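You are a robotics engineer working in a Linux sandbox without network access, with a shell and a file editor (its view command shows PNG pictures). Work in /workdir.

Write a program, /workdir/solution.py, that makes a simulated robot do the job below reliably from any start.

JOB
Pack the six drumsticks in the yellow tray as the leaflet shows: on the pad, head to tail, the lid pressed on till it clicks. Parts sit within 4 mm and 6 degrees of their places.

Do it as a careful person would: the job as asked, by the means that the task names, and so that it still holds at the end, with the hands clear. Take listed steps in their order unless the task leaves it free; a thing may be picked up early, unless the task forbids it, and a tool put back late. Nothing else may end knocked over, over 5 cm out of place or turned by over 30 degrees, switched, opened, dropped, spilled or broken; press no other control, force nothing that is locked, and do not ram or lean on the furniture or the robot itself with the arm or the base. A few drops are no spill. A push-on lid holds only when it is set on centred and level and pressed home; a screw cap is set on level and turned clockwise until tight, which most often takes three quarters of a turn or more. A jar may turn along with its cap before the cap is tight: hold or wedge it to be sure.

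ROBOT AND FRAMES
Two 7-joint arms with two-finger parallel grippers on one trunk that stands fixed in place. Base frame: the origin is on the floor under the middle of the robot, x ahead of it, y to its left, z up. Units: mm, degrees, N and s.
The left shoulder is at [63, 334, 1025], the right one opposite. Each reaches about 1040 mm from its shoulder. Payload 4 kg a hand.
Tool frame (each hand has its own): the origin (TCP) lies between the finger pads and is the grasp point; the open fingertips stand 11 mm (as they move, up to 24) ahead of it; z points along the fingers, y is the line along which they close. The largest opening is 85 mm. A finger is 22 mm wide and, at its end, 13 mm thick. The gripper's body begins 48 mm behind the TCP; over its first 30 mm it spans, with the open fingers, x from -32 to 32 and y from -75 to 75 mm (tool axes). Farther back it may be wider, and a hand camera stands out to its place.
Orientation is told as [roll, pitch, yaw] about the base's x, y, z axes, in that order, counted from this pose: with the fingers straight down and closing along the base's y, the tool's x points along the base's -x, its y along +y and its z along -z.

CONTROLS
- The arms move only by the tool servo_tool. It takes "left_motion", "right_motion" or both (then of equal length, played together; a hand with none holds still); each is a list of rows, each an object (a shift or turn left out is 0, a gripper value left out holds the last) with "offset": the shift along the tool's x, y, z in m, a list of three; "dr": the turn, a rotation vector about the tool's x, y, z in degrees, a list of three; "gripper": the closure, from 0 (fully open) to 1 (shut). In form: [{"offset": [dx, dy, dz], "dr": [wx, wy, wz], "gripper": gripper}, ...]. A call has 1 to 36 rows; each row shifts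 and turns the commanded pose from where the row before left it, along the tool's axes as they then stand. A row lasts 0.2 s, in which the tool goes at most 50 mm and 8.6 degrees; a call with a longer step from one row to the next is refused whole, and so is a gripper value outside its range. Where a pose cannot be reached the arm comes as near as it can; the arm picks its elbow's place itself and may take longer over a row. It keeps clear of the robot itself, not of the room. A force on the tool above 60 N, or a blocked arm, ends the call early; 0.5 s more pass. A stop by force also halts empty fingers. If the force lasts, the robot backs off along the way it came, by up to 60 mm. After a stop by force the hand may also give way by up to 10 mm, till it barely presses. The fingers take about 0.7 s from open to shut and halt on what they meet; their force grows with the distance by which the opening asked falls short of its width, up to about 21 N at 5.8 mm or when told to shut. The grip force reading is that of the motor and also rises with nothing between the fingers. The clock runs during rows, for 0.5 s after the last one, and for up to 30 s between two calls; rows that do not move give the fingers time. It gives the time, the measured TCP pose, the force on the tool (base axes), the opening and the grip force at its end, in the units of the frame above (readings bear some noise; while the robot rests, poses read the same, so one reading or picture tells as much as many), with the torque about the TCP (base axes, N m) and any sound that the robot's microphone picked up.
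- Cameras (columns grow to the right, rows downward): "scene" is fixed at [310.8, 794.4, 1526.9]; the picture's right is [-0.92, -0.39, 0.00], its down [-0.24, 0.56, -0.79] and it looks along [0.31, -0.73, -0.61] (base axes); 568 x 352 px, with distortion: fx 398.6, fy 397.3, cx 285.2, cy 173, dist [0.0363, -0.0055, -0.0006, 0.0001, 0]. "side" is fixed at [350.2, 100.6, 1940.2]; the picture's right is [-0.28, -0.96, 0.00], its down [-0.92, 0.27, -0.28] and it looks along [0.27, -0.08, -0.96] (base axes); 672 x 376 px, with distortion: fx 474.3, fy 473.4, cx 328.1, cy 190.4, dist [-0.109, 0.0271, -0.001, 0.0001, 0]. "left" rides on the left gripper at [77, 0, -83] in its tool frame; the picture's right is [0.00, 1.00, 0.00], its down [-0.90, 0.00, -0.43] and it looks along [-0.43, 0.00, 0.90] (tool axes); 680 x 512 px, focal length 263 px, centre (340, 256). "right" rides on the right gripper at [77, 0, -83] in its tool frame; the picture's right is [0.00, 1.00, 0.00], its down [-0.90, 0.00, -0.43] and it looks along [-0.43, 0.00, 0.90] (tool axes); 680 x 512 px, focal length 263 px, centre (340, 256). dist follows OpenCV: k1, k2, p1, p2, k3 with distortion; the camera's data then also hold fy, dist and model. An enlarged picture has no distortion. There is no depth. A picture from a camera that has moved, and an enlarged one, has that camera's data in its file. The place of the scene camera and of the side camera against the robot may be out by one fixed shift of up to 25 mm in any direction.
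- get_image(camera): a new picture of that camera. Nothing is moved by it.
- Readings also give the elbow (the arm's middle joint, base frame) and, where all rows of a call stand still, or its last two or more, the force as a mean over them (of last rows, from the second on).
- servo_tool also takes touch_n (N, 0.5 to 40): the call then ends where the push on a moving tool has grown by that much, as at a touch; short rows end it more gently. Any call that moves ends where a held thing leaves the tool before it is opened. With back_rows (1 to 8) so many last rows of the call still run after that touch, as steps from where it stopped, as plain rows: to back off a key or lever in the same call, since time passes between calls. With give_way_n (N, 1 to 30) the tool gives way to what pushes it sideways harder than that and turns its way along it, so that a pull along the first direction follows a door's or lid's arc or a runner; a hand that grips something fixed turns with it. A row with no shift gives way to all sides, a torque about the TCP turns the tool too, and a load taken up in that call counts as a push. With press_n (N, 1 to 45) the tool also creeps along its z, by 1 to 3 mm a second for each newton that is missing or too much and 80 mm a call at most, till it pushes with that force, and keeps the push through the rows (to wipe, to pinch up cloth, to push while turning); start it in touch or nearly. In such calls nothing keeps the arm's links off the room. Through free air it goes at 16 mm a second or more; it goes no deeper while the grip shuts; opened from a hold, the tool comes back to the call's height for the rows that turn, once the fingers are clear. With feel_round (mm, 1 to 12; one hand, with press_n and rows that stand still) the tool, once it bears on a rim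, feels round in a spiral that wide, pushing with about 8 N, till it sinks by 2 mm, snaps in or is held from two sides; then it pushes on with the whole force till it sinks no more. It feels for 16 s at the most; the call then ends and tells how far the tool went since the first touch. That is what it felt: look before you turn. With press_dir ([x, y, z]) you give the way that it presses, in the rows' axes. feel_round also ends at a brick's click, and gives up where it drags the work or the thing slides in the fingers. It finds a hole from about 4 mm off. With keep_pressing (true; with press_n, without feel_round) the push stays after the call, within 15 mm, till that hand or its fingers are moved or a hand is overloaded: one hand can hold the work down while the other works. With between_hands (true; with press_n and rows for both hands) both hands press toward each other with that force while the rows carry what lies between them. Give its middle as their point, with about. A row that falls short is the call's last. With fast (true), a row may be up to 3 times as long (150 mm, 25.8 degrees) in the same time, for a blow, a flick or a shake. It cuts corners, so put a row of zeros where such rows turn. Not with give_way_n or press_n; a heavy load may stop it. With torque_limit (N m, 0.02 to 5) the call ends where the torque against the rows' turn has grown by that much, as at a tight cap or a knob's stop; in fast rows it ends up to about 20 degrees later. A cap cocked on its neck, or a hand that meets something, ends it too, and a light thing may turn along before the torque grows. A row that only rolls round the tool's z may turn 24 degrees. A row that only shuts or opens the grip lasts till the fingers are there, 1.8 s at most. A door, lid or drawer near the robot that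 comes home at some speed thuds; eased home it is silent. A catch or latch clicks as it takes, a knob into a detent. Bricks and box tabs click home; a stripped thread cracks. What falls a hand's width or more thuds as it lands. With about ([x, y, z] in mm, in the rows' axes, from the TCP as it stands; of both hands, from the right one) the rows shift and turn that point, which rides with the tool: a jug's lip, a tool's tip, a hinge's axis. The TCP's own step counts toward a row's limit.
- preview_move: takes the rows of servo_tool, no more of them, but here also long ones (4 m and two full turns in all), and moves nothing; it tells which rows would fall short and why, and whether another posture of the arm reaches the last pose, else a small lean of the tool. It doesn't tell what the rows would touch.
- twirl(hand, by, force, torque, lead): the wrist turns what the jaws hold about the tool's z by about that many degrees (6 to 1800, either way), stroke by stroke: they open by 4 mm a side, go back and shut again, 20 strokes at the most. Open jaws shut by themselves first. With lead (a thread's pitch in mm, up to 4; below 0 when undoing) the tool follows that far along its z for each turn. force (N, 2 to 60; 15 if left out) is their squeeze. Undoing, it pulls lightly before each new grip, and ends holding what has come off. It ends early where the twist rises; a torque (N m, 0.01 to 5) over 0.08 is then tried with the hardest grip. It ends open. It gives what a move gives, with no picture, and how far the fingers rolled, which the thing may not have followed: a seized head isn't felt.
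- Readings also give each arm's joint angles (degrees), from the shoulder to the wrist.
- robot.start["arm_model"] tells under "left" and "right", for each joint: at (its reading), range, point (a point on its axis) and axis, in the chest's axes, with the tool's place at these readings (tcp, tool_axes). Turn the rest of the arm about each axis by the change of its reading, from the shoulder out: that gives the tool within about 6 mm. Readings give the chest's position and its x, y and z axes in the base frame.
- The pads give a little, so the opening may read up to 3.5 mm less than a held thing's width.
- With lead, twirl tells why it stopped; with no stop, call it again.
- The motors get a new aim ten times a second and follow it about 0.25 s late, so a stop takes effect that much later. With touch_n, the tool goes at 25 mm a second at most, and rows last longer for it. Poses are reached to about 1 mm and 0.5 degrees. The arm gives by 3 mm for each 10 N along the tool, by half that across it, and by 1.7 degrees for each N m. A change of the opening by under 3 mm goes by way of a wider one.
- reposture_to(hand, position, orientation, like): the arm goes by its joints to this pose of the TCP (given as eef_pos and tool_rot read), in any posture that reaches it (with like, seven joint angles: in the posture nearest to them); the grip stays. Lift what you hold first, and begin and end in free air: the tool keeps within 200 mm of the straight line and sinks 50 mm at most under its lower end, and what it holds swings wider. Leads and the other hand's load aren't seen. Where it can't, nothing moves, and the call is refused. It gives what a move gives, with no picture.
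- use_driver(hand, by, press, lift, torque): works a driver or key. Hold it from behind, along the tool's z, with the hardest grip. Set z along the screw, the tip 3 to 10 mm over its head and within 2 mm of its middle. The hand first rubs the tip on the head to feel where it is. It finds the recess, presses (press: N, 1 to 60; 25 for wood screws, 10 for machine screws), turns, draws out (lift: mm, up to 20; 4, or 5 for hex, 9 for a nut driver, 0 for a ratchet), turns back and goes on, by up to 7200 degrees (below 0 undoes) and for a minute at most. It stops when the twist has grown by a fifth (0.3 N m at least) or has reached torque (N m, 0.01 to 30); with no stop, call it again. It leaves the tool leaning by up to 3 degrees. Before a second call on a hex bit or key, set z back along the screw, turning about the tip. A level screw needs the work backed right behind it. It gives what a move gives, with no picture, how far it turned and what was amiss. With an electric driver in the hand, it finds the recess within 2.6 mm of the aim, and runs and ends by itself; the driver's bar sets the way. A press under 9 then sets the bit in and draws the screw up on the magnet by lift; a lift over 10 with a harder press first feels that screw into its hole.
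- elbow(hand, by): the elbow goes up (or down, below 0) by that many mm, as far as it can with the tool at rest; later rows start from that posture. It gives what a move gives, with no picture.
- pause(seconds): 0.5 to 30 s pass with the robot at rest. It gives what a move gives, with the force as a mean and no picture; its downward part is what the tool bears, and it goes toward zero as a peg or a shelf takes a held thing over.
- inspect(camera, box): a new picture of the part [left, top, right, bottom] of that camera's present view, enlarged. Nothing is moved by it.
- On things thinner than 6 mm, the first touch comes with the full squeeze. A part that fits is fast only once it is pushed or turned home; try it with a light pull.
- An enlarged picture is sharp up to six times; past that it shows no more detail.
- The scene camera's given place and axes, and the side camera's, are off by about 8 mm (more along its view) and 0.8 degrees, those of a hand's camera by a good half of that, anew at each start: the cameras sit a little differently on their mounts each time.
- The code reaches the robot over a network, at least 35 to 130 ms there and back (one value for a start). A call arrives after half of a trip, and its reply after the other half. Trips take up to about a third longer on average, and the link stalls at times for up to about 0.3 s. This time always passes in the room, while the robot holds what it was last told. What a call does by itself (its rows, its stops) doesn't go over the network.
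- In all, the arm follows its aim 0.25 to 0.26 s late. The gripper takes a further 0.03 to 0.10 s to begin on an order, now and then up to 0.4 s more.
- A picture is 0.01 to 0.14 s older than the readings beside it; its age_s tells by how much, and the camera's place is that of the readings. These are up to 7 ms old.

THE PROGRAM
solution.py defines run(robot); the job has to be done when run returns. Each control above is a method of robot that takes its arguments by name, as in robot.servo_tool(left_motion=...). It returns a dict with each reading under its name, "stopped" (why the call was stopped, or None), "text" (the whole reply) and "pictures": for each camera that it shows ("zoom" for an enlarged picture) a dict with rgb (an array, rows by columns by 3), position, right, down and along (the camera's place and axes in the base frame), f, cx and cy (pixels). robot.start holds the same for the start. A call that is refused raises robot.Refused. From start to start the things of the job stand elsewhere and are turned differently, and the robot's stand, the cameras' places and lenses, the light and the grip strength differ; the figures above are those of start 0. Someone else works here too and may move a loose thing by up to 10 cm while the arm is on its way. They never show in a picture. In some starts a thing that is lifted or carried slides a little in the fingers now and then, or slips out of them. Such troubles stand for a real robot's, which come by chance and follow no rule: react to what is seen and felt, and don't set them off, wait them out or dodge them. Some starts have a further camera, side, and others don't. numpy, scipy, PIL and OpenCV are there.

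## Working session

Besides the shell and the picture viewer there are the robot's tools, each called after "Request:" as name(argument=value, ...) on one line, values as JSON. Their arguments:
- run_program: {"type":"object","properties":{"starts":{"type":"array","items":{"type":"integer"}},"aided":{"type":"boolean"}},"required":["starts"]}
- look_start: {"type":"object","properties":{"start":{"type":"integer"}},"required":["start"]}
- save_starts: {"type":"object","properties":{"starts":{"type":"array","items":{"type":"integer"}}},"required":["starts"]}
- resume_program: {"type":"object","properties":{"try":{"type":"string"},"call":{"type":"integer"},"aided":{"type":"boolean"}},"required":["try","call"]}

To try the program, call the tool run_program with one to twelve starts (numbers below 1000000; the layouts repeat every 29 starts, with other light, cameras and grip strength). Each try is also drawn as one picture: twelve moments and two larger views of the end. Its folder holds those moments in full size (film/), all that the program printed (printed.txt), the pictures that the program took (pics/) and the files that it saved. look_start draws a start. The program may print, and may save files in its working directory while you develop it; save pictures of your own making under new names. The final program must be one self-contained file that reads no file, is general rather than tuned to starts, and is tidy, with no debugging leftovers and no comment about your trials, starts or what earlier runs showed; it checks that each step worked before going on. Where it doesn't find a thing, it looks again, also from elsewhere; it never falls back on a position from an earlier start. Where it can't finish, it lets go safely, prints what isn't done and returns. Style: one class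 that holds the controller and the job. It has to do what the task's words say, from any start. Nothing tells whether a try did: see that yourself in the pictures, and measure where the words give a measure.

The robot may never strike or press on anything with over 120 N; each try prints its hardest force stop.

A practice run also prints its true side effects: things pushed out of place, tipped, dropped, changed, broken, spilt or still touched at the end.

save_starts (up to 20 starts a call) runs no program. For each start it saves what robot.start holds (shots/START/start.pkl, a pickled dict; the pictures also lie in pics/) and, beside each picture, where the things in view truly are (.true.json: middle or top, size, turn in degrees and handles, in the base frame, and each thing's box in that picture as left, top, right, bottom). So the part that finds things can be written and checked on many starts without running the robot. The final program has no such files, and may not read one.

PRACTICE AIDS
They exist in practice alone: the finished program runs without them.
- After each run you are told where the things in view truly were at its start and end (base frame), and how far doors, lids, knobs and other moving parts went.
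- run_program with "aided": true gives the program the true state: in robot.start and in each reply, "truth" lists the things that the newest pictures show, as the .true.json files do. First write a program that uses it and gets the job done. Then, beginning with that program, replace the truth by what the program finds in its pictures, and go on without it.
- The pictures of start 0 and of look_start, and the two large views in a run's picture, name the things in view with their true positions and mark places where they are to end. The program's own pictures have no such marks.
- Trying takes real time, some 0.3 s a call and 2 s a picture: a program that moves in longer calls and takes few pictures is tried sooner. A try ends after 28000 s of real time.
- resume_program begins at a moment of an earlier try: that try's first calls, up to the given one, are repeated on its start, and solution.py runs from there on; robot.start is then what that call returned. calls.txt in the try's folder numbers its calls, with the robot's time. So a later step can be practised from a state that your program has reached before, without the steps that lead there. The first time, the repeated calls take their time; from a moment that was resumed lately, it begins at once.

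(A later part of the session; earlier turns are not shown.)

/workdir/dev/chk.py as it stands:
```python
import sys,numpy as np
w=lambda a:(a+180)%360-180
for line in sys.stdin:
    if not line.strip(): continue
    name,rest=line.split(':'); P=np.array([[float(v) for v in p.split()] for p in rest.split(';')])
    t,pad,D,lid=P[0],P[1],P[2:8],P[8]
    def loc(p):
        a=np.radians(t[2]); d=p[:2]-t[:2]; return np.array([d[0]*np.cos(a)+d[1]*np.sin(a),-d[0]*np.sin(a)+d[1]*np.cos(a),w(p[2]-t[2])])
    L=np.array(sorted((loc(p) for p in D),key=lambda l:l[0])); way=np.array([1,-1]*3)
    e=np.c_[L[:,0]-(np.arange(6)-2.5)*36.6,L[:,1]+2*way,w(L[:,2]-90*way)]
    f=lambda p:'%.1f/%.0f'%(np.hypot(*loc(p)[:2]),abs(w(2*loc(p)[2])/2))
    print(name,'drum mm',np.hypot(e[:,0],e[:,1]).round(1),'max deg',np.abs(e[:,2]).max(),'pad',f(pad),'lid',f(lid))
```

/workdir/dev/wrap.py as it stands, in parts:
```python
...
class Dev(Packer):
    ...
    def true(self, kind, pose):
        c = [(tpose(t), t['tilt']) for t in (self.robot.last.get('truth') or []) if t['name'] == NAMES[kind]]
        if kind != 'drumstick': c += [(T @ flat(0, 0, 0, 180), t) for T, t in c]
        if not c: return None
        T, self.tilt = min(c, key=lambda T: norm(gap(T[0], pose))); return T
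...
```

View /workdir/runs/045_start1074/film.png

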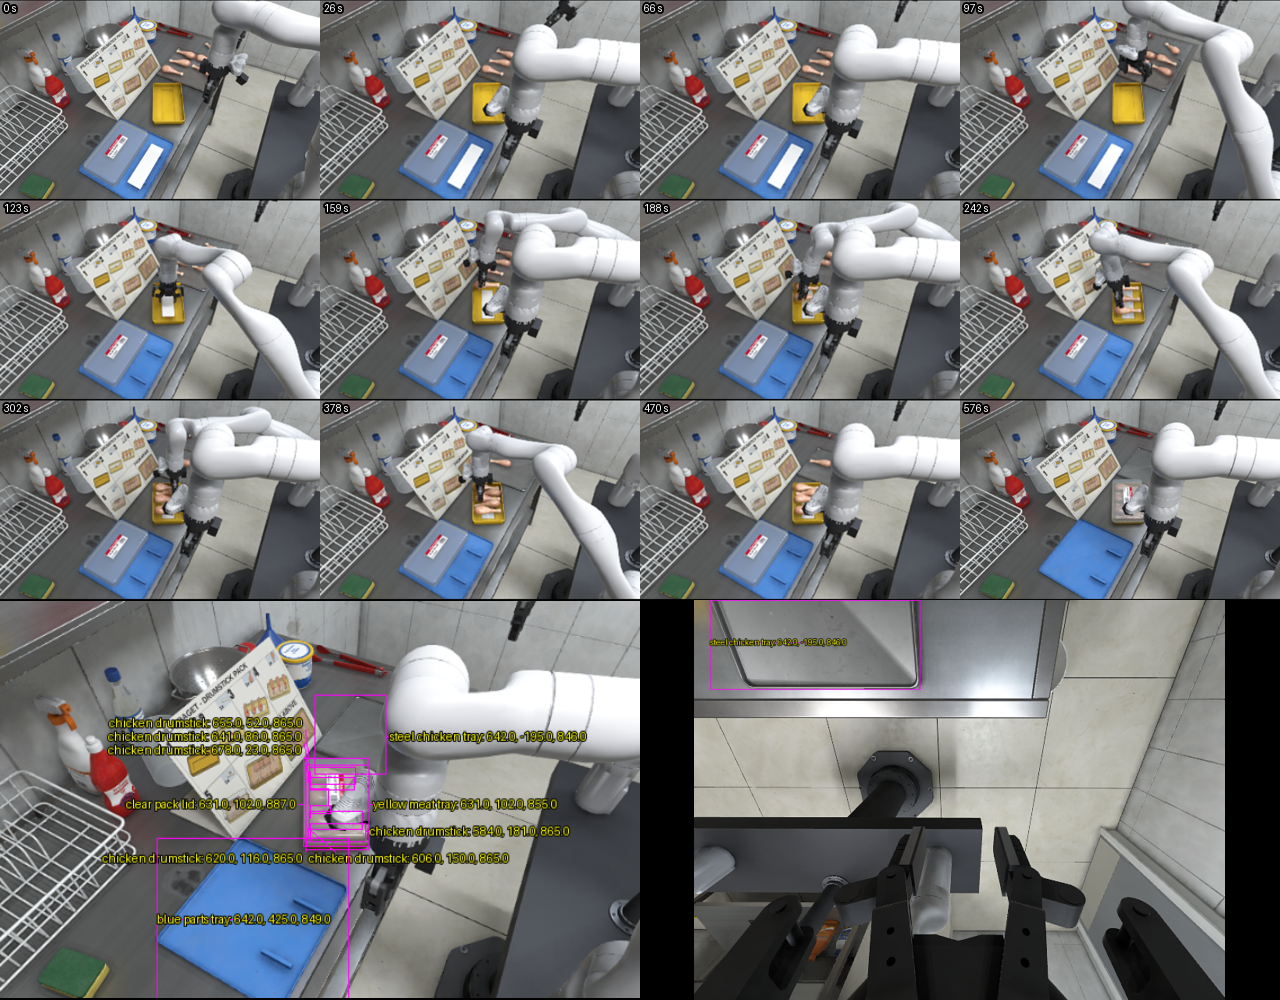

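Request:
run_program(starts=[1077,1078,1079,1080,1081,1082,1083,1084,1085,1086,1087,1088])

```text
start 1077: the program ran to its end; ended at 395 s after 275 calls; force stops 0; side effects: none; picture: runs/046_start1077/film.png
truly, at the start (base frame, mm): yellow meat tray middle [573.0, -17.0, 855.0], turned -91.0 degrees; white soaker pad middle [553.0, 313.0, 859.0], turned -88.0 degrees; chicken drumstick middle [576.0, -207.0, 862.0], turned 7.0 degrees; chicken drumstick middle [574.0, -295.0, 862.0], turned -12.0 degrees; chicken drumstick middle [578.0, -382.0, 862.0], turned 176.0 degrees; chicken drumstick middle [710.0, -209.0, 862.0], turned -174.0 degrees; chicken drumstick middle [708.0, -297.0, 862.0], turned 9.0 degrees; chicken drumstick middle [709.0, -384.0, 862.0], turned -6.0 degrees; clear pack lid middle [687.0, 317.0, 867.0], turned -88.0 degrees; blue parts tray middle [637.0, 316.0, 849.0], turned -88.0 degrees; steel chicken tray middle [642.0, -295.0, 846.0], turned -90.0 degrees
truly, at the end (base frame, mm): yellow meat tray middle [573.0, -20.0, 855.0], turned -92.0 degrees; white soaker pad middle [574.0, -20.0, 845.0], turned -92.0 degrees; chicken drumstick middle [574.0, 71.0, 865.0], turned -2.0 degrees; chicken drumstick middle [570.0, -75.0, 865.0], turned -2.0 degrees; chicken drumstick middle [573.0, -38.0, 865.0], turned 178.0 degrees; chicken drumstick middle [570.0, -111.0, 865.0], turned 179.0 degrees; chicken drumstick middle [578.0, 35.0, 865.0], turned 178.0 degrees; chicken drumstick middle [571.0, -1.0, 865.0], turned -2.0 degrees; clear pack lid middle [573.0, -20.0, 887.0], turned 88.0 degrees; blue parts tray middle [637.0, 316.0, 849.0], turned -88.0 degrees; steel chicken tray middle [642.0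, -295.0, 846.0], turned -90.0 degrees
Part 2, a drumstick, is not in its place yet.
Six drumsticks are packed on the pad and the lid has clicked.

start 1078: the program ran to its end; ended at 365 s after 266 calls; force stops 0; side effects: none; picture: runs/046_start1078/film.png
truly, at the start (base frame, mm): yellow meat tray middle [576.0, 8.0, 855.0], turned 99.0 degrees; white soaker pad middle [557.0, 325.0, 859.0], turned -90.0 degrees; chicken drumstick middle [576.0, -207.0, 862.0], turned 7.0 degrees; chicken drumstick middle [574.0, -295.0, 862.0], turned -12.0 degrees; chicken drumstick middle [578.0, -382.0, 862.0], turned 176.0 degrees; chicken drumstick middle [710.0, -209.0, 862.0], turned -174.0 degrees; chicken drumstick middle [708.0, -297.0, 862.0], turned 9.0 degrees; chicken drumstick middle [709.0, -384.0, 862.0], turned -6.0 degrees; clear pack lid middle [692.0, 325.0, 867.0], turned -90.0 degrees; steel chicken tray middle [642.0, -295.0, 846.0], turned -90.0 degrees; blue parts tray middle [642.0, 325.0, 849.0], turned -90.0 degrees
truly, at the end (base frame, mm): yellow meat tray middle [575.0, 9.0, 855.0], turned 100.0 degrees; white soaker pad middle [575.0, 8.0, 845.0], turned -81.0 degrees; chicken drumstick middle [570.0, 24.0, 865.0], turned 11.0 degrees; chicken drumstick middle [582.0, -47.0, 865.0], turned 10.0 degrees; chicken drumstick middle [592.0, -81.0, 865.0], turned -171.0 degrees; chicken drumstick middle [581.0, -9.0, 865.0], turned -171.0 degrees; chicken drumstick middle [568.0, 63.0, 865.0], turned -170.0 degrees; chicken drumstick middle [557.0, 98.0, 865.0], turned 9.0 degrees; clear pack lid middle [575.0, 9.0, 887.0], turned 100.0 degrees; blue parts tray middle [642.0, 325.0, 849.0], turned -90.0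 degrees; steel chicken tray middle [642.0, -295.0, 846.0], turned -90.0 degrees
Six drumsticks are packed on the pad and the lid has clicked.

start 1079: the program ran to its end; ended at 429 s after 294 calls; force stops 0; side effects: none; picture: runs/046_start1079/film.png
truly, at the start (base frame, mm): yellow meat tray middle [591.0, 130.0, 855.0], turned 168.0 degrees; white soaker pad middle [557.0, 425.0, 859.0], turned -90.0 degrees; chicken drumstick middle [576.0, -107.0, 862.0], turned 7.0 degrees; chicken drumstick middle [574.0, -195.0, 862.0], turned -12.0 degrees; chicken drumstick middle [578.0, -282.0, 862.0], turned 176.0 degrees; chicken drumstick middle [711.0, -192.0, 862.0], turned -81.0 degrees; chicken drumstick middle [630.0, -15.0, 858.0], turned 173.0 degrees; chicken drumstick middle [596.0, -403.0, 858.0], turned -17.0 degrees; clear pack lid middle [692.0, 425.0, 867.0], turned -90.0 degrees; steel chicken tray middle [642.0, -195.0, 846.0], turned -90.0 degrees; blue parts tray middle [642.0, 425.0, 849.0], turned -90.0 degrees
truly, at the end (base frame, mm): yellow meat tray middle [590.0, 129.0, 855.0], turned 168.0 degrees; white soaker pad middle [591.0, 129.0, 845.0], turned -12.0 degrees; chicken drumstick middle [608.0, 126.0, 865.0], turned -102.0 degrees; chicken drumstick middle [679.0, 110.0, 865.0], turned -101.0 degrees; chicken drumstick middle [572.0, 133.0, 865.0], turned 78.0 degrees; chicken drumstick middle [537.0, 143.0, 865.0], turned -102.0 degrees; chicken drumstick middle [643.0, 118.0, 865.0], turned 78.0 degrees; chicken drumstick middle [500.0, 144.0, 865.0], turned 79.0 degrees; clear pack lid middle [590.0, 129.0, 887.0], turned 168.0 degrees; blue parts tray middle [642.0, 425.0, 849.0], turned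 -90.0 degrees; steel chicken tray middle [642.0, -195.0, 846.0], turned -90.0 degrees
Six drumsticks are packed on the pad and the lid has clicked.

start 1080: the program ran to its end; ended at 447 s after 297 calls; force stops 0; side effects: none; picture: runs/046_start1080/film.png
truly, at the start (base frame, mm): yellow meat tray middle [596.0, 95.0, 855.0], turned -2.0 degrees; white soaker pad middle [557.0, 475.0, 859.0], turned -90.0 degrees; chicken drumstick middle [568.0, -109.0, 862.0], turned -55.0 degrees; chicken drumstick middle [558.0, -353.0, 858.0], turned 175.0 degrees; chicken drumstick middle [578.0, -232.0, 862.0], turned 176.0 degrees; chicken drumstick middle [710.0, -59.0, 862.0], turned -174.0 degrees; chicken drumstick middle [716.0, -161.0, 862.0], turned -5.0 degrees; chicken drumstick middle [709.0, -234.0, 862.0], turned -6.0 degrees; clear pack lid middle [692.0, 475.0, 867.0], turned -90.0 degrees; steel chicken tray middle [642.0, -145.0, 846.0], turned -90.0 degrees; blue parts tray middle [642.0, 475.0, 849.0], turned -90.0 degrees
truly, at the end (base frame, mm): yellow meat tray middle [597.0, 90.0, 855.0], turned -2.0 degrees; white soaker pad middle [596.0, 90.0, 845.0], turned 180.0 degrees; chicken drumstick middle [688.0, 90.0, 865.0], turned -92.0 degrees; chicken drumstick middle [579.0, 90.0, 865.0], turned 88.0 degrees; chicken drumstick middle [542.0, 93.0, 865.0], turned -92.0 degrees; chicken drumstick middle [616.0, 90.0, 865.0], turned -92.0 degrees; chicken drumstick middle [650.0, 87.0, 865.0], turned 88.0 degrees; chicken drumstick middle [506.0, 90.0, 865.0], turned 89.0 degrees; clear pack lid middle [597.0, 90.0, 887.0], turned 178.0 degrees; blue parts tray middle [642.0, 475.0, 849.0], turned -90.0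 degrees; steel chicken tray middle [642.0, -145.0, 846.0], turned -90.0 degrees
A pad has slipped out of the fingers.
Part 1, a pad, is not in its place yet.
Part 1, a pad, is not in its place yet.
Six drumsticks are packed on the pad and the lid has clicked.

start 1081: the program ran to its end; ended at 432 s after 305 calls; force stops 0; side effects: none; picture: runs/046_start1081/film.png
truly, at the start (base frame, mm): yellow meat tray middle [656.0, 5.0, 855.0], turned 3.0 degrees; white soaker pad middle [607.0, 375.0, 859.0], turned -90.0 degrees; chicken drumstick middle [626.0, -157.0, 862.0], turned 7.0 degrees; chicken drumstick middle [624.0, -245.0, 862.0], turned -12.0 degrees; chicken drumstick middle [628.0, -332.0, 862.0], turned 176.0 degrees; chicken drumstick middle [760.0, -159.0, 862.0], turned -174.0 degrees; chicken drumstick middle [758.0, -247.0, 862.0], turned 9.0 degrees; chicken drumstick middle [759.0, -334.0, 862.0], turned -6.0 degrees; clear pack lid middle [742.0, 375.0, 867.0], turned -90.0 degrees; steel chicken tray middle [692.0, -245.0, 846.0], turned -90.0 degrees
truly, at the end (base frame, mm): yellow meat tray middle [656.0, 2.0, 855.0], turned 3.0 degrees; white soaker pad middle [656.0, 4.0, 845.0], turned -177.0 degrees; chicken drumstick middle [745.0, 10.0, 865.0], turned -86.0 degrees; chicken drumstick middle [710.0, 3.0, 865.0], turned 93.0 degrees; chicken drumstick middle [565.0, -4.0, 865.0], turned 92.0 degrees; chicken drumstick middle [675.0, 6.0, 865.0], turned -88.0 degrees; chicken drumstick middle [637.0, -1.0, 865.0], turned 93.0 degrees; chicken drumstick middle [601.0, 2.0, 865.0], turned -87.0 degrees; clear pack lid middle [656.0, 2.0, 887.0], turned -177.0 degrees; blue parts tray middle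 [692.0, 375.0, 849.0], turned -90.0 degrees; steel chicken tray middle [692.0, -245.0, 846.0], turned -90.0 degrees
A drumstick has slipped out of the fingers.
Six drumsticks are packed on the pad and the lid has clicked.

start 1082: the program ran to its end; ended at 545 s after 383 calls; force stops 0; side effects: none; picture: runs/046_start1082/film.png
truly, at the start (base frame, mm): yellow meat tray middle [631.0, 15.0, 855.0], turned 19.0 degrees; white soaker pad middle [557.0, 325.0, 859.0], turned -90.0 degrees; chicken drumstick middle [576.0, -207.0, 862.0], turned 7.0 degrees; chicken drumstick middle [556.0, -308.0, 862.0], turned 32.0 degrees; chicken drumstick middle [671.0, -468.0, 858.0], turned -7.0 degrees; chicken drumstick middle [710.0, -209.0, 862.0], turned -174.0 degrees; chicken drumstick middle [708.0, -297.0, 862.0], turned 9.0 degrees; chicken drumstick middle [709.0, -384.0, 862.0], turned -6.0 degrees; clear pack lid middle [692.0, 325.0, 867.0], turned -90.0 degrees; blue parts tray middle [642.0, 325.0, 849.0], turned -90.0 degrees; steel chicken tray middle [642.0, -295.0, 846.0], turned -90.0 degrees
truly, at the end (base frame, mm): yellow meat tray middle [631.0, 16.0, 855.0], turned 19.0 degrees; white soaker pad middle [630.0, 15.0, 845.0], turned -160.0 degrees; chicken drumstick middle [648.0, 23.0, 865.0], turned -70.0 degrees; chicken drumstick middle [682.0, 33.0, 865.0], turned 108.0 degrees; chicken drumstick middle [717.0, 49.0, 865.0], turned -71.0 degrees; chicken drumstick middle [579.0, -1.0, 865.0], turned -71.0 degrees; chicken drumstick middle [615.0, 6.0, 865.0], turned 109.0 degrees; chicken drumstick middle [546.0, -17.0, 865.0], turned 110.0 degrees; clear pack lid middle [631.0, 16.0, 887.0], turned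 19.0 degrees; blue parts tray middle [642.0, 325.0, 849.0], turned -90.0 degrees; steel chicken tray middle [642.0, -295.0, 846.0], turned -90.0 degrees
A drumstick has slipped out of the fingers.
Part 6, a drumstick, is not in its place yet.
A drumstick has slipped out of the fingers.
Six drumsticks are packed on the pad and the lid has clicked.

start 1083: the program ran to its end; ended at 432 s after 279 calls; force stops 0; side effects: none; picture: runs/046_start1083/film.png
truly, at the start (base frame, mm): yellow meat tray middle [615.0, 46.0, 855.0], turned -149.0 degrees; white soaker pad middle [564.0, 410.0, 859.0], turned -86.0 degrees; chicken drumstick middle [576.0, -157.0, 862.0], turned 7.0 degrees; chicken drumstick middle [567.0, -259.0, 862.0], turned -177.0 degrees; chicken drumstick middle [578.0, -332.0, 862.0], turned 176.0 degrees; chicken drumstick middle [710.0, -159.0, 862.0], turned -174.0 degrees; chicken drumstick middle [708.0, -247.0, 862.0], turned 9.0 degrees; chicken drumstick middle [709.0, -334.0, 862.0], turned -6.0 degrees; clear pack lid middle [698.0, 419.0, 867.0], turned -86.0 degrees; steel chicken tray middle [642.0, -245.0, 846.0], turned -90.0 degrees; blue parts tray middle [648.0, 416.0, 849.0], turned -86.0 degrees
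truly, at the end (base frame, mm): yellow meat tray middle [618.0, 48.0, 855.0], turned -149.0 degrees; white soaker pad middle [619.0, 48.0, 845.0], turned -149.0 degrees; chicken drumstick middle [696.0, 96.0, 865.0], turned -59.0 degrees; chicken drumstick middle [571.0, 21.0, 865.0], turned -59.0 degrees; chicken drumstick middle [541.0, -1.0, 865.0], turned 121.0 degrees; chicken drumstick middle [635.0, 58.0, 865.0], turned -60.0 degrees; chicken drumstick middle [666.0, 73.0, 865.0], turned 121.0 degrees; chicken drumstick middle [603.0, 37.0, 865.0], turned 121.0 degrees; clear pack lid middle [618.0, 48.0, 887.0], turned 31.0 degrees; blue parts tray middle [648.0, 416.0, 849.0], turned -86.0 degrees; steel chicken tray middle [642.0, -245.0, 846.0], turned -90.0 degrees
A lid has slipped out of the fingers.
Six drumsticks are packed on the pad and the lid has clicked.

start 1084: the program ran to its end; ended at 375 s after 234 calls; force stops 0; side effects: none; picture: runs/046_start1084/film.png
truly, at the start (base frame, mm): yellow meat tray middle [622.0, 31.0, 855.0], turned 1.0 degrees; white soaker pad middle [557.0, 375.0, 859.0], turned -90.0 degrees; chicken drumstick middle [576.0, -157.0, 862.0], turned 7.0 degrees; chicken drumstick middle [574.0, -245.0, 862.0], turned -12.0 degrees; chicken drumstick middle [578.0, -332.0, 862.0], turned 176.0 degrees; chicken drumstick middle [710.0, -159.0, 862.0], turned -174.0 degrees; chicken drumstick middle [708.0, -247.0, 862.0], turned 9.0 degrees; chicken drumstick middle [623.0, -440.0, 858.0], turned -8.0 degrees; clear pack lid middle [692.0, 375.0, 867.0], turned -90.0 degrees; blue parts tray middle [642.0, 375.0, 849.0], turned -90.0 degrees; steel chicken tray middle [642.0,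 -245.0, 846.0], turned -90.0 degrees
truly, at the end (base frame, mm): yellow meat tray middle [623.0, 32.0, 855.0], turned 1.0 degrees; white soaker pad middle [623.0, 32.0, 845.0], turned 2.0 degrees; chicken drumstick middle [715.0, 35.0, 865.0], turned -89.0 degrees; chicken drumstick middle [679.0, 31.0, 865.0], turned 91.0 degrees; chicken drumstick middle [534.0, 29.0, 865.0], turned 92.0 degrees; chicken drumstick middle [641.0, 35.0, 865.0], turned -89.0 degrees; chicken drumstick middle [605.0, 28.0, 865.0], turned 92.0 degrees; chicken drumstick middle [566.0, 34.0, 865.0], turned -88.0 degrees; clear pack lid middle [623.0, 32.0, 887.0], turned 2.0 degrees; blue parts tray middle [642.0, 375.0, 849.0], turned -90.0 degrees; steel chicken tray middle [642.0, -245.0, 846.0], turned -90.0 degrees
Six drumsticks are packed on the pad and the lid has clicked.

start 1085: the program ran to its end; ended at 379 s after 245 calls; force stops 0; side effects: none; picture: runs/046_start1085/film.png
truly, at the start (base frame, mm): yellow meat tray middle [607.0, 62.0, 855.0], turned -172.0 degrees; white soaker pad middle [557.0, 325.0, 859.0], turned -90.0 degrees; chicken drumstick middle [659.0, -82.0, 858.0], turned 12.0 degrees; chicken drumstick middle [574.0, -295.0, 862.0], turned -12.0 degrees; chicken drumstick middle [578.0, -382.0, 862.0], turned 176.0 degrees; chicken drumstick middle [710.0, -209.0, 862.0], turned -174.0 degrees; chicken drumstick middle [708.0, -297.0, 862.0], turned 9.0 degrees; chicken drumstick middle [709.0, -384.0, 862.0], turned -6.0 degrees; clear pack lid middle [692.0, 325.0, 867.0], turned -90.0 degrees; blue parts tray middle [642.0, 325.0, 849.0], turned -90.0 degrees
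truly, at the end (base frame, mm): yellow meat tray middle [607.0, 62.0, 855.0], turned -172.0 degrees; white soaker pad middle [606.0, 62.0, 845.0], turned -172.0 degrees; chicken drumstick middle [698.0, 73.0, 865.0], turned -83.0 degrees; chicken drumstick middle [661.0, 67.0, 865.0], turned 97.0 degrees; chicken drumstick middle [589.0, 58.0, 865.0], turned 97.0 degrees; chicken drumstick middle [624.0, 64.0, 865.0], turned -83.0 degrees; chicken drumstick middle [518.0, 47.0, 865.0], turned 98.0 degrees; chicken drumstick middle [552.0, 57.0, 865.0], turned -82.0 degrees; clear pack lid middle [607.0, 62.0, 887.0], turned -172.0 degrees; blue parts tray middle [642.0, 325.0, 849.0], turned -90.0 degrees; steel chicken tray middle [642.0, -295.0, 846.0], turned -90.0 degrees
Six drumsticks are packed on the pad and the lid has clicked.

start 1086: the program ran to its end; ended at 540 s after 389 calls; force stops 0; side effects: none; picture: runs/046_start1086/film.png
truly, at the start (base frame, mm): yellow meat tray middle [675.0, -9.0, 855.0], turned 28.0 degrees; white soaker pad middle [609.0, 348.0, 859.0], turned -91.0 degrees; chicken drumstick middle [626.0, -207.0, 862.0], turned 7.0 degrees; chicken drumstick middle [624.0, -295.0, 862.0], turned -12.0 degrees; chicken drumstick middle [628.0, -382.0, 862.0], turned 176.0 degrees; chicken drumstick middle [760.0, -209.0, 862.0], turned -174.0 degrees; chicken drumstick middle [758.0, -297.0, 862.0], turned 9.0 degrees; chicken drumstick middle [759.0, -384.0, 862.0], turned -6.0 degrees; clear pack lid middle [744.0, 346.0, 867.0], turned -91.0 degrees; blue parts tray middle [694.0, 347.0, 849.0], turned -91.0 degrees; steel chicken tray middle [692.0, -295.0, 846.0], turned -90.0 degrees
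truly, at the end (base frame, mm): yellow meat tray middle [678.0, -7.0, 855.0], turned 28.0 degrees; white soaker pad middle [678.0, -6.0, 845.0], turned 28.0 degrees; chicken drumstick middle [694.0, 3.0, 865.0], turned -62.0 degrees; chicken drumstick middle [599.0, -53.0, 865.0], turned 118.0 degrees; chicken drumstick middle [757.0, 39.0, 865.0], turned -60.0 degrees; chicken drumstick middle [728.0, 16.0, 865.0], turned 118.0 degrees; chicken drumstick middle [664.0, -17.0, 865.0], turned 118.0 degrees; chicken drumstick middle [627.0, -31.0, 865.0], turned -61.0 degrees; clear pack lid middle [678.0, -7.0, 887.0], turned -152.0 degrees; blue parts tray middle [694.0, 347.0, 849.0], turned -91.0 degrees; steel chicken tray middle [691.0, -295.0, 846.0], turned -90.0 degrees
A drumstick has slipped out of the fingers.
Part 2, a drumstick, is not in its place yet.
Part 6, a drumstick, is not in its place yet.
Six drumsticks are packed on the pad and the lid has clicked.

start 1087: the program ran to its end; ended at 393 s after 265 calls; force stops 0; side effects: none; picture: runs/046_start1087/film.png
truly, at the start (base frame, mm): yellow meat tray middle [638.0, 6.0, 855.0], turned -171.0 degrees; white soaker pad middle [557.0, 275.0, 859.0], turned -90.0 degrees; chicken drumstick middle [576.0, -257.0, 862.0], turned 7.0 degrees; chicken drumstick middle [574.0, -345.0, 862.0], turned -12.0 degrees; chicken drumstick middle [578.0, -432.0, 862.0], turned 176.0 degrees; chicken drumstick middle [710.0, -259.0, 862.0], turned -174.0 degrees; chicken drumstick middle [708.0, -347.0, 862.0], turned 9.0 degrees; chicken drumstick middle [709.0, -434.0, 862.0], turned -6.0 degrees; clear pack lid middle [692.0, 275.0, 867.0], turned -90.0 degrees; blue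 parts tray middle [642.0, 275.0, 849.0], turned -90.0 degrees; steel chicken tray middle [642.0, -345.0, 846.0], turned -90.0 degrees
truly, at the end (base frame, mm): yellow meat tray middle [636.0, 6.0, 855.0], turned -171.0 degrees; white soaker pad middle [637.0, 6.0, 845.0], turned 9.0 degrees; chicken drumstick middle [730.0, 22.0, 865.0], turned -82.0 degrees; chicken drumstick middle [691.0, 12.0, 865.0], turned 99.0 degrees; chicken drumstick middle [619.0, 1.0, 865.0], turned 99.0 degrees; chicken drumstick middle [654.0, 10.0, 865.0], turned -81.0 degrees; chicken drumstick middle [549.0, -11.0, 865.0], turned 100.0 degrees; chicken drumstick middle [580.0, -1.0, 865.0], turned -81.0 degrees; clear pack lid middle [636.0, 6.0, 887.0], turned 9.0 degrees; steel chicken tray middle [642.0, -345.0, 846.0], turned -90.0 degrees; blue parts tray middle [642.0, 275.0, 849.0], turned -90.0 degrees
Part 2, a drumstick, is not in its place yet.
Six drumsticks are packed on the pad and the lid has clicked.

start 1088: the program ran to its end; ended at 430 s after 297 calls; force stops 0; side effects: none; picture: runs/046_start1088/film.png
truly, at the start (base frame, mm): yellow meat tray middle [633.0, 12.0, 855.0], turned -128.0 degrees; white soaker pad middle [557.0, 325.0, 859.0], turned -90.0 degrees; chicken drumstick middle [576.0, -207.0, 862.0], turned 7.0 degrees; chicken drumstick middle [574.0, -295.0, 862.0], turned -12.0 degrees; chicken drumstick middle [578.0, -382.0, 862.0], turned 176.0 degrees; chicken drumstick middle [699.0, -480.0, 858.0], turned -173.0 degrees; chicken drumstick middle [708.0, -297.0, 862.0], turned 9.0 degrees; chicken drumstick middle [709.0, -384.0, 862.0], turned -6.0 degrees; clear pack lid middle [692.0, 325.0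, 867.0], turned -90.0 degrees; blue parts tray middle [642.0, 325.0, 849.0], turned -90.0 degrees
truly, at the end (base frame, mm): yellow meat tray middle [632.0, 12.0, 855.0], turned -128.0 degrees; white soaker pad middle [631.0, 12.0, 845.0], turned -128.0 degrees; chicken drumstick middle [686.0, 86.0, 865.0], turned -38.0 degrees; chicken drumstick middle [622.0, -5.0, 865.0], turned 142.0 degrees; chicken drumstick middle [577.0, -61.0, 865.0], turned 142.0 degrees; chicken drumstick middle [667.0, 54.0, 865.0], turned 141.0 degrees; chicken drumstick middle [641.0, 28.0, 865.0], turned -39.0 degrees; chicken drumstick middle [596.0, -29.0, 865.0], turned -38.0 degrees; clear pack lid middle [632.0, 12.0, 887.0], turned 52.0 degrees; blue parts tray middle [642.0, 325.0, 849.0], turned -90.0 degrees; steel chicken tray middle [642.0, -295.0, 846.0], turned -90.0 degrees
Part 7, a drumstick, is not in its place yet.
Six drumsticks are packed on the pad and the lid has clicked.
```

```bash
cd /workdir && cat > dev/r046.txt <<'E'
1077: 573 -20 -92;574 -20 -92;574 71 -2;570 -75 -2;573 -38 178;570 -111 179;578 35 178;571 -1 -2;573 -20 88
1078: 575 9 100;575 8 -81;570 24 11;582 -47 10;592 -81 -171;581 -9 -171;568 63 -170;557 98 9;575 9 100
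1079: 590 129 168;591 129 -12;608 126 -102;679 110 -101;572 133 78;537 143 -102;643 118 78;500 144 79;590 129 168
1080: 597 90 -2;596 90 180;688 90 -92;579 90 88;542 93 -92;616 90 -92;650 87 88;506 90 89;597 90 178
1081: 656 2 3;656 4 -177;745 10 -86;710 3 93;565 -4 92;675 6 -88;637 -1 93;601 2 -87;656 2 -177
1082: 631 16 19;630 15 -160;648 23 -70;682 33 108;717 49 -71;579 -1 -71;615 6 109;546 -17 110;631 16 19
1083: 618 48 -149;619 48 -149;696 96 -59;571 21 -59;541 -1 121;635 58 -60;666 73 121;603 37 121;618 48 31
1084: 623 32 1;623 32 2;715 35 -89;679 31 91;534 29 92;641 35 -89;605 28 92;566 34 -88;623 32 2
1085: 607 62 -172;606 62 -172;698 73 -83;661 67 97;589 58 97;624 64 -83;518 47 98;552 57 -82;607 62 -172
1086: 678 -7 28;678 -6 28;694 3 -62;599 -53 118;757 39 -60;728 16 118;664 -17 118;627 -31 -61;678 -7 -152
1087: 636 6 -171;637 6 9;730 22 -82;691 12 99;619 1 99;654 10 -81;549 -11 100;580 -1 -81;636 6 9
1088: 632 12 -128;631 12 -128;686 86 -38;622 -5 142;577 -61 142;667 54 141;641 28 -39;596 -29 -38;632 12 52
E
python dev/chk.py < dev/r046.txt; ls runs/046_start1087
```

```text
1077 drum mm [0.5 1.1 0.9 1.4 0.9 1.9] max deg 1.0 pad 1.0/0 lid 0.0/0
1078 drum mm [0.9 1.7 0.9 2.7 0.7 0.8] max deg 1.0 pad 1.0/1 lid 0.0/0
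1079 drum mm [2.1 2.4 1.2 2.2 0.7 2.1] max deg 1.0 pad 1.0/0 lid 0.0/0
1080 drum mm [1.3 0.9 1.4 1.5 2.  1.3] max deg 1.0 pad 1.0/2 lid 0.0/0
1081 drum mm [0.8 0.9 0.8 1.3 0.9 2.6] max deg 1.0 pad 2.0/0 lid 0.0/0
1082 drum mm [1.6 1.2 2.2 0.9 1.9 1.3] max deg 1.0 pad 1.4/1 lid 0.0/0
1083 drum mm [1.  1.6 2.6 0.4 1.2 0.4] max deg 1.0 pad 1.0/0 lid 0.0/0
1084 drum mm [2.5 2.3 1.7 0.7 1.1 0.8] max deg 1.0 pad 0.0/1 lid 0.0/1
1085 drum mm [3.8 0.9 2.7 0.6 0.7 1.4] max deg 1.0 pad 1.0/0 lid 0.0/0
1086 drum mm [1.5 1.6 1.3 0.9 1.2 1.5] max deg 2.0 pad 1.0/0 lid 0.0/0
1087 drum mm [3.9 0.8 0.9 0.8 1.5 3.1] max deg 1.0 pad 1.0/0 lid 0.0/0
1088 drum mm [1.  0.4 0.8 1.4 1.2 0.4] max deg 1.0 pad 1.0/0 lid 0.0/0
calls.txt
film
film.png
pics
printed.txt
solution.py
```

View /workdir/runs/046_start1087/film.png

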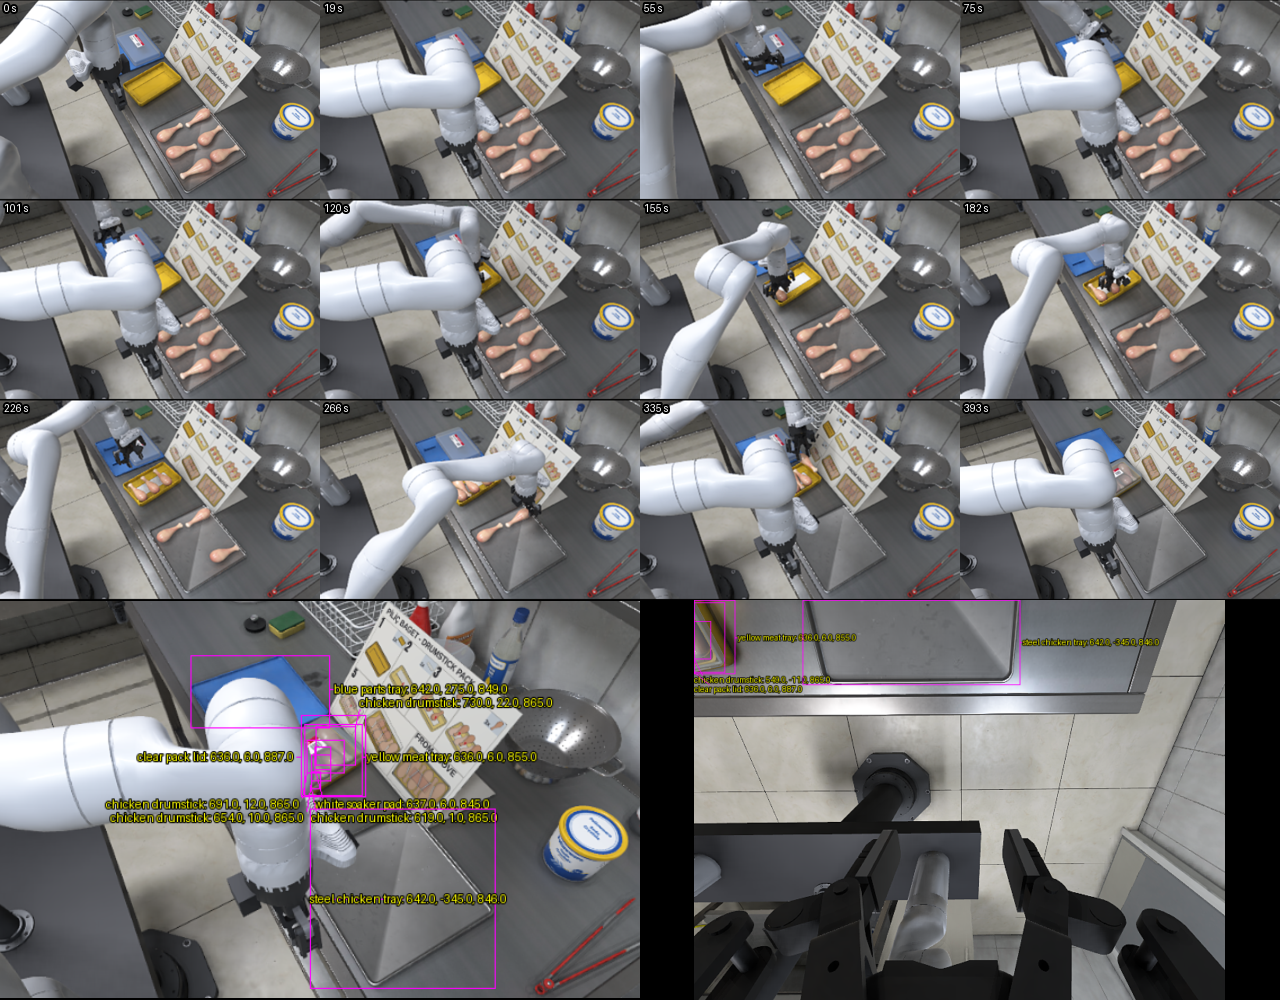

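```bash
cd /workdir && cat > dev/r045.txt <<'E'
1065: 623 -39 19;625 -39 -160;570 -54 -71;536 -73 109;606 -47 109;708 -9 -71;640 -32 -71;676 -21 109;623 -39 19
1066: 644 24 -78;644 24 -78;648 7 -168;652 -30 11;662 -64 -168;633 79 -168;636 42 11;622 114 12;644 24 -78
1067: 630 214 -12;629 214 -12;576 229 -101;683 203 78;649 213 -102;720 197 -102;540 230 78;611 215 78;630 214 168
1068: 639 55 -70;640 56 -70;620 108 -160;606 139 21;671 -29 -160;647 39 -160;655 3 20;631 71 20;639 55 110
1069: 621 80 23;621 82 -157;672 101 113;703 119 -67;538 44 113;634 89 -66;607 71 114;570 62 -67;621 80 23
1070: 668 169 152;667 169 -28;685 163 -119;716 143 61;748 128 -119;621 198 -119;584 211 61;651 176 62;668 169 152
1071: 610 52 -4;610 53 175;702 48 -95;666 46 85;558 59 -95;628 53 -95;519 57 85;592 50 86;610 52 -4
1072: 689 142 -179;688 142 -179;707 147 -89;777 146 -88;597 140 90;634 143 -90;744 141 90;670 139 90;689 142 -179
1073: 618 26 -38;617 25 142;602 34 52;576 61 -128;633 17 -128;690 -30 -129;659 -10 52;543 81 51;618 26 142
1074: 631 102 119;632 102 -61;584 181 29;606 150 -151;678 23 -151;641 86 -151;620 116 29;655 52 29;631 102 119
1075: 718 97 85;717 97 -95;722 187 -5;719 78 174;711 6 175;725 151 175;715 113 -4;712 43 -5;718 97 -95
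1076: 632 28 134;632 27 -46;567 91 43;594 68 -136;646 16 -136;696 -37 -136;617 39 44;668 -14 44;632 28 134
E
cat > dev/chk2.py <<'E'
import sys,numpy as np
np.set_printoptions(precision=2,suppress=True,linewidth=150)
w=lambda a:(a+180)%360-180
E=[]
for line in sys.stdin:
    if not line.strip(): continue
    name,rest=line.split(':'); P=np.array([[float(v) for v in p.split()] for p in rest.split(';')])
    t,pad,D,lid=P[0],P[1],P[2:8],P[8]
    def loc(p):
        a=np.radians(t[2]); d=p[:2]-t[:2]; return np.array([d[0]*np.cos(a)+d[1]*np.sin(a),-d[0]*np.sin(a)+d[1]*np.cos(a),w(p[2]-t[2])])
    L=np.array(sorted((loc(p) for p in D),key=lambda l:l[0])); way=np.array([1,-1]*3)
    e=np.c_[L[:,0]-(np.arange(6)-2.5)*36.6,L[:,1]+2*way,w(L[:,2]-90*way)]
    E.append(e)
E=np.array(E)
print('mean x',E[:,:,0].mean(0),'std',E[:,:,0].std(0))
print('mean y',E[:,:,1].mean(0),'std',E[:,:,1].std(0))
print('common x std',E[:,:,0].mean(1).std(),'y',E[:,:,1].mean(1).std())
r=np.hypot(E[...,0],E[...,1]); print(np.percentile(r,[50,90,97,100]))
E
cat dev/r045.txt dev/r046.txt | python dev/chk2.py; cat dev/t55.py; cat dev/wrap.py; ls shots | head -3; python - <<'E'
import glob,json
f=sorted(glob.glob('/workdir/shots/*/pics/*.true.json'))[:1] or sorted(glob.glob('/workdir/shots/*/*.true.json'))[:1]
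print(f); print(open(f[0]).read()[:900])
E
```

```text
mean x [ 0.18 -0.12  0.04 -0.32 -0.12 -0.51] std [1.38 0.97 0.74 1.05 0.79 1.09]
mean y [ 0.13  0.19 -0.33  0.02  0.12  0.21] std [1.3  1.14 1.3  1.04 1.07 1.29]
common x std 0.5209765829045615 y 0.6851372027001468
[1.3  2.49 3.16 3.95]
import glob,re,sys,numpy as np
np.set_printoptions(precision=2,suppress=True,linewidth=170)
T=[];D=[]
for f in sorted(sum([glob.glob('/workdir/runs/%s_*/log.txt'%a) for a in sys.argv[1:]],[])):
    L=open(f).read().split('\n'); idx=[i for i,l in enumerate(L) if ' truly ' in l]
    if not idx: continue
    g=lambda l:np.array([x.replace('TILT','').split()[:6 if 'review' in l else 4] for x in re.findall(r'\(([^)]*)\)',l)],float)
    t=g(L[idx[-1]])[1:]; m=g(L[idx[-1]-1])[-6:]
    if len(t)!=6: continue
    T.append(t); D.append(m[:,[1,2,5]]-t[:,[0,1,3]])
    if np.hypot(t[:,0],t[:,1]).max()>2.4: k=np.hypot(t[:,0],t[:,1]).argmax(); print(f.split('/')[3],'step',k+1,'true',t[k],'seen',m[k])
T=np.array(T);D=np.array(D); print(len(T),'mean by step x',T[...,0].mean(0),'y',T[...,1].mean(0)); print('std x',T[...,0].std(0),'y',T[...,1].std(0))
print('dist pct',np.percentile(np.hypot(T[...,0],T[...,1]),[50,90,99,100]),'yaw max',np.abs(T[...,3]).max()); print('meas err mean',D.mean((0,1)),'std',D.std((0,1)),'max',np.abs(D).max((0,1)))


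# ===== development wrapper =====
import pickle, time
np.set_printoptions(suppress=True, precision=1, linewidth=200)
INJECT = 0
FOOL = 0
MAXINJ = {'pad': 0, 'drumstick': 3, 'lid': 3}; RATE = {'pad': 1, 'drumstick': 1, 'lid': 3}
def tpose(t):
    if t['tilt'] == 31 and 'drum' in t['name']: return frame(t['centre'], turn((0, 0, t['yaw'])) @ turn((31, 0, 0))) @ frame((0, 0, -18))
    return flat(t['centre'][0], t['centre'][1], t['centre'][2] - t['size'][2] / 2, t['yaw'])
NAMES = {'tray': 'yellow meat tray', 'pad': 'white soaker pad', 'lid': 'clear pack lid', 'drumstick': 'chicken drumstick'}
class Spy:
    def __init__(s, r): s._r = r; s.last = None
    def __getattr__(s, n): return getattr(s._r, n)
    def get_image(s, **k): s.last = s._r.get_image(**k); return s.last
class Dev(Packer):
    def __init__(self, robot):
        super().__init__(Spy(robot)); self.meta = []; self.t0 = time.time(); self.injected = dict.fromkeys(PARTS, 0); self.final = []; self.dice = np.random.default_rng(int(robot.start['pictures']['left']['rgb'].sum()))
    def log(self, *a): print('%5.0f' % self.state['time'], *a, flush=True)
    def look(self, hand):
        p = super().look(hand); o = self.robot.last; s = o['pictures'][hand]
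        p.n = len(self.meta); p.truth = o.get('truth')
        m = {k: v for k, v in s.items() if k != 'rgb'}
        m.update(png=cv2.imencode('.jpg', s['rgb'], [cv2.IMWRITE_JPEG_QUALITY, 97, cv2.IMWRITE_JPEG_SAMPLING_FACTOR, cv2.IMWRITE_JPEG_SAMPLING_FACTOR_444])[1], hand=hand, truth=p.truth, mount=self.mount[hand], tray=self.tray, counter=self.counter,
                 state={k: v for k, v in self.state.items() if k.startswith(hand) or k == 'time'}, caller=__import__('sys')._getframe(1).f_code.co_name,
                 load=None if self.load is None else dict(vars(self.load)))
        self.meta.append(m); return p
    def dump(self): pickle.dump(dict(meta=self.meta, shift=self.shift, mount=self.mount, leaflet=self.leaflet, counter=self.counter), open('meta.pkl', 'wb'))
    def travel(self, hand, goal):
        ok = super().travel(hand, goal)
        if not ok: self.log('TRAVEL failed', hand, goal[:3, 3], gap(self.tool(hand), goal), self.state[hand + '_joint angles'], (self.state['stopped'] or '')[:90])
        return ok
    def call(self, control, **k):
        o = super().call(control, **k)
        if control == 'reposture_to': self.log('reposture', k['hand'], o[k['hand'] + '_joint angles'])
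        if o.get('heard'): self.log('HEARD', o['heard'])
        return o
    def calibrate(self, hand):
        ok = super().calibrate(hand); self.log('calib', hand, ok, gap(np.eye(4), self.mount[hand]).round(2).tolist(), self.tray[:3, 3], round(heading(self.tray[:, 0]), 1)); return ok
    def find_leaflet(self, pictures):
        ok = super().find_leaflet(pictures); L = self.leaflet
        if not ok: self.log('no leaflet')
        else:
            n, p = L[:3, 2], L[:3, 3]
            self.log('leaflet foot x %.1f slope %.3f dy %.3f' % (p[0] - (n[2] * (840 - p[2])) / n[0], -n[2] / n[0], -n[1] / n[0]))
        return ok
    def take_stock(self, kind, pictures, *a, **k):
        super().take_stock(kind, pictures, *a, **k)
        self.log('  stock #%d' % pictures[0].n, kind, len(self.loose[kind]), 'of', len(self.open_steps(kind)), *[p[:3, 3].round() for p in self.loose[kind]])
    def true(self, kind, pose):
        c = [(tpose(t), t['tilt']) for t in (self.robot.last.get('truth') or []) if t['name'] == NAMES[kind]]
        if kind != 'drumstick': c += [(T @ flat(0, 0, 0, 180), t) for T, t in c]
        if not c: return None
        T, self.tilt = min(c, key=lambda T: norm(gap(T[0], pose))); return T
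    def terr(self, kind, pose):
        T = self.true(kind, pose); return '' if T is None else 'true-err %s tilt %d' % (gap(T, pose), self.tilt)
    def choose(self, index):
        j = super().choose(index)
        if j is None: self.log('== step', index, 'NO JOB')
        else:
            y, l = yaw_and_lean(j.grasp); self.log('== step', index, j.kind, j.hand, 'at', j.pose[:3, 3].round(), 'slopes', np.round([slopes(j.pose)[0], self.twist(j.pose)]), 'flip %d lean %s cost %.0f' % (round(y), l.round(), j.cost), 'SLIDE %s %s' % (j.sliding, j.target[:3, 3].round()) if j.sliding else 'ASIDE %s' % j.target[:3, 3].round() if j.place is None else '')
        return j
    def rehearse(self, job):
        ok = super().rehearse(job)
        if not ok: self.log('  rehearsal failed', job.hand, '%.0f' % job.cost)
        return ok
    def refit(self, kind, guess, pictures, spread, others=()):
        f = super().refit(kind, guess, pictures, spread, others); fr = __import__('sys')._getframe(1); c = fr.f_code.co_name
        if c == 'locate': c = fr.f_back.f_code.co_name
        if c == 'review': self.seen.append('(%.2f %s)' % (f.support, ' '.join('%.1f' % v for v in gap(guess, f.pose)[[0, 1, 2, 3, 5]])))
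        elif c != 'take_stock' and (c != 'find' or f.support > 0.6): self.log('    #%d %s %s sup %.2f view %.2f moved %s %s' % (pictures[-1].n, c, kind, f.support, f.in_view, gap(guess, f.pose), self.terr(kind, f.pose)))
        return f
    def review(self, hand):
        self.seen = []; ok = super().review(hand); self.log('  review #%d' % (len(self.meta) - 1), sorted(self.packed), *self.seen[-max(self.begun - 1, 1):])
        T = self.true('tray', self.tray)
        if T is not None:
            self.final = ['(%s%s)' % (' '.join('%.1f' % v for v in gap(T @ s.place, self.true(s.kind, T @ s.place))[[0, 1, 2, 5]]), ' TILT %d' % self.tilt if self.tilt > 2 else '') for s in STEPS[:min(self.begun, 7)] if self.true(s.kind, T @ s.place) is not None]
            self.log('  truly', *self.final)
        return ok
    def examine(self, hand, pose):
        self.sups = []; self.spying = True; super().examine(hand, pose); self.spying = False; out = pose
        if self.sups:
            self.true('drumstick', out); o = sorted(self.sups, key=lambda x: -x[0])
            self.log('  EXAMINE #%d' % (len(self.meta) - 1), 'was %d' % self.twist(pose), 'true', getattr(self, 'tilt', '?'), 'views', self.nviews, *['%d:%.0f' % (a, 100 * v) for v, a in o[:4]])
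        return out
    spying = False
    def fit(self, kind, guess, pictures, spread):
        f = super().fit(kind, guess, pictures, spread)
        if self.spying and spread is ROLLED: self.sups.append((f.support, round(self.twist(guess)))); self.nviews = len(pictures)
        return f
    def seek(self, hand, kind, point): self.log('SEEK', kind, point.round()); super().seek(hand, kind, point)
    def pick(self, job):
        ok = super().pick(job); self.log('  pick', ok, 'w', self.opening(job.hand), self.state[job.hand + '_grip_force']); return ok
    def let_go(self, hand):
        self.log('  let go', gap(self.tray, self.tool(hand) @ self.load.held)[:3], 'J', self.state[hand + '_joint angles']); return super().let_go(hand)
    def deliver(self, job):
        ok = super().deliver(job)
        if not ok: self.log('  PLACE failed')
        return ok
    def lower(self, job):
        ok = super().lower(job)
        if not ok: self.log('  LOWER failed')
        return ok
    def carry_out(self, job, index):
        if self.dice.random() < FOOL and job.place is not None and not job.sliding:
            a = self.dice.uniform(0, 6.28); r = self.dice.uniform(20, 70); d = np.array([np.cos(a), np.sin(a), 0]) * r
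            real = self.tray; self.tray = frame(d) @ real @ flat(0, 0, 0, self.dice.uniform(-15, 15)); self.log('  FOOLED tray', gap(real, self.tray))
        super().carry_out(job, index)
    def survey(self, kind): self.log('SURVEY'); super().survey(kind)
    def follow(self, hand, poses, **k):
        if self.load and not k and self.injected[self.load.kind] < MAXINJ[self.load.kind] and __import__('sys')._getframe(1).f_code.co_name == 'travel' and self.dice.random() < INJECT * RATE[self.load.kind]:
            self.injected[self.load.kind] += 1; n = min(max(2, int(len(poses) * self.dice.random() ** 0.5) + 2), len(poses), 36)
            rows = self.rows(self.tool(hand), poses)[:n]; rows[max(n - 2, 0)]['gripper'] = 0.15
            self.call('servo_tool', **{hand + '_motion': rows}); self.log('  INJECTED slip', self.load.kind, n, 'of', len(poses), self.tool(hand)[:3, 3].round())
            self.grip(hand, PARTS[self.load.kind].width - SQUEEZE); self.state['stopped'] = 'injected'; return False
        ok = super().follow(hand, poses, **k)
        if not ok: self.log('  STOP', self.state['stopped'][:75], self.tool(hand)[:3, 3] - poses[-1][:3, 3], self.state[hand + '_ft_force'])
        return ok
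def run(robot):
    import io, contextlib, traceback
    d = Dev(robot); buf = io.StringIO()
    try:
        with contextlib.redirect_stdout(buf): d.run()
    except Exception: buf.write(traceback.format_exc())
    d.dump(); open('log.txt', 'w').write(buf.getvalue())
    L = buf.getvalue().split('\n')
    n = lambda k: sum(k in l for l in L)
    print(' '.join('%s %d' % (k, n(k)) for k in ('== step', 'left the tool', 'INJECTED', 'FOOLED', 'SLIDE', 'ASIDE', 'SEEK', 'SURVEY', 'pick False', 'failed', 'EXAMINE') if n(k)), '|', L[-2][:80], "real %.0f" % (time.time() - d.t0))
0
1
10
['/workdir/shots/0/pics/000_left.true.json']
{"time_s": 0.0, "things": [{"name": "yellow meat tray", "centre": [617.0, 26.0, 855.0], "size": [242.0, 144.0, 30.0], "yaw": -38.0, "tilt": 0, "foot_top_z": [840.0, 870.0], "box": [237, 268, 368, 395]}, {"name": "white soaker pad", "centre": [554.0, 358.0, 859.0], "size": [180.0, 56.0, 3.0], "yaw": -88.0, "tilt": 0, "foot_top_z": [858.0, 861.0], "box": [434, 293, 548, 324]}, {"name": "chicken drumstick", "centre": [576.0, -207.0, 862.0], "size": [125.0, 46.0, 36.0], "yaw": 7.0, "tilt": 0, "foot_top_z": [844.0, 880.0], "box": [130, 289, 179, 348]}, {"name": "chicken drumstick", "centre": [574.0, -295.0, 862.0], "size": [125.0, 46.0, 36.0], "yaw": -12.0, "tilt": 0, "foot_top_z": [844.0, 880.0], "box": [82, 289, 120, 347]}, {"name": "chicken drumstick", "centre": [578.0, -382.0, 862.0], "size": [125.0, 46.0, 36.0], "yaw": 176.0, "tilt": 0, "foot_top_z": [844.0, 880.0], "box": [34, 288, 79, 
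```

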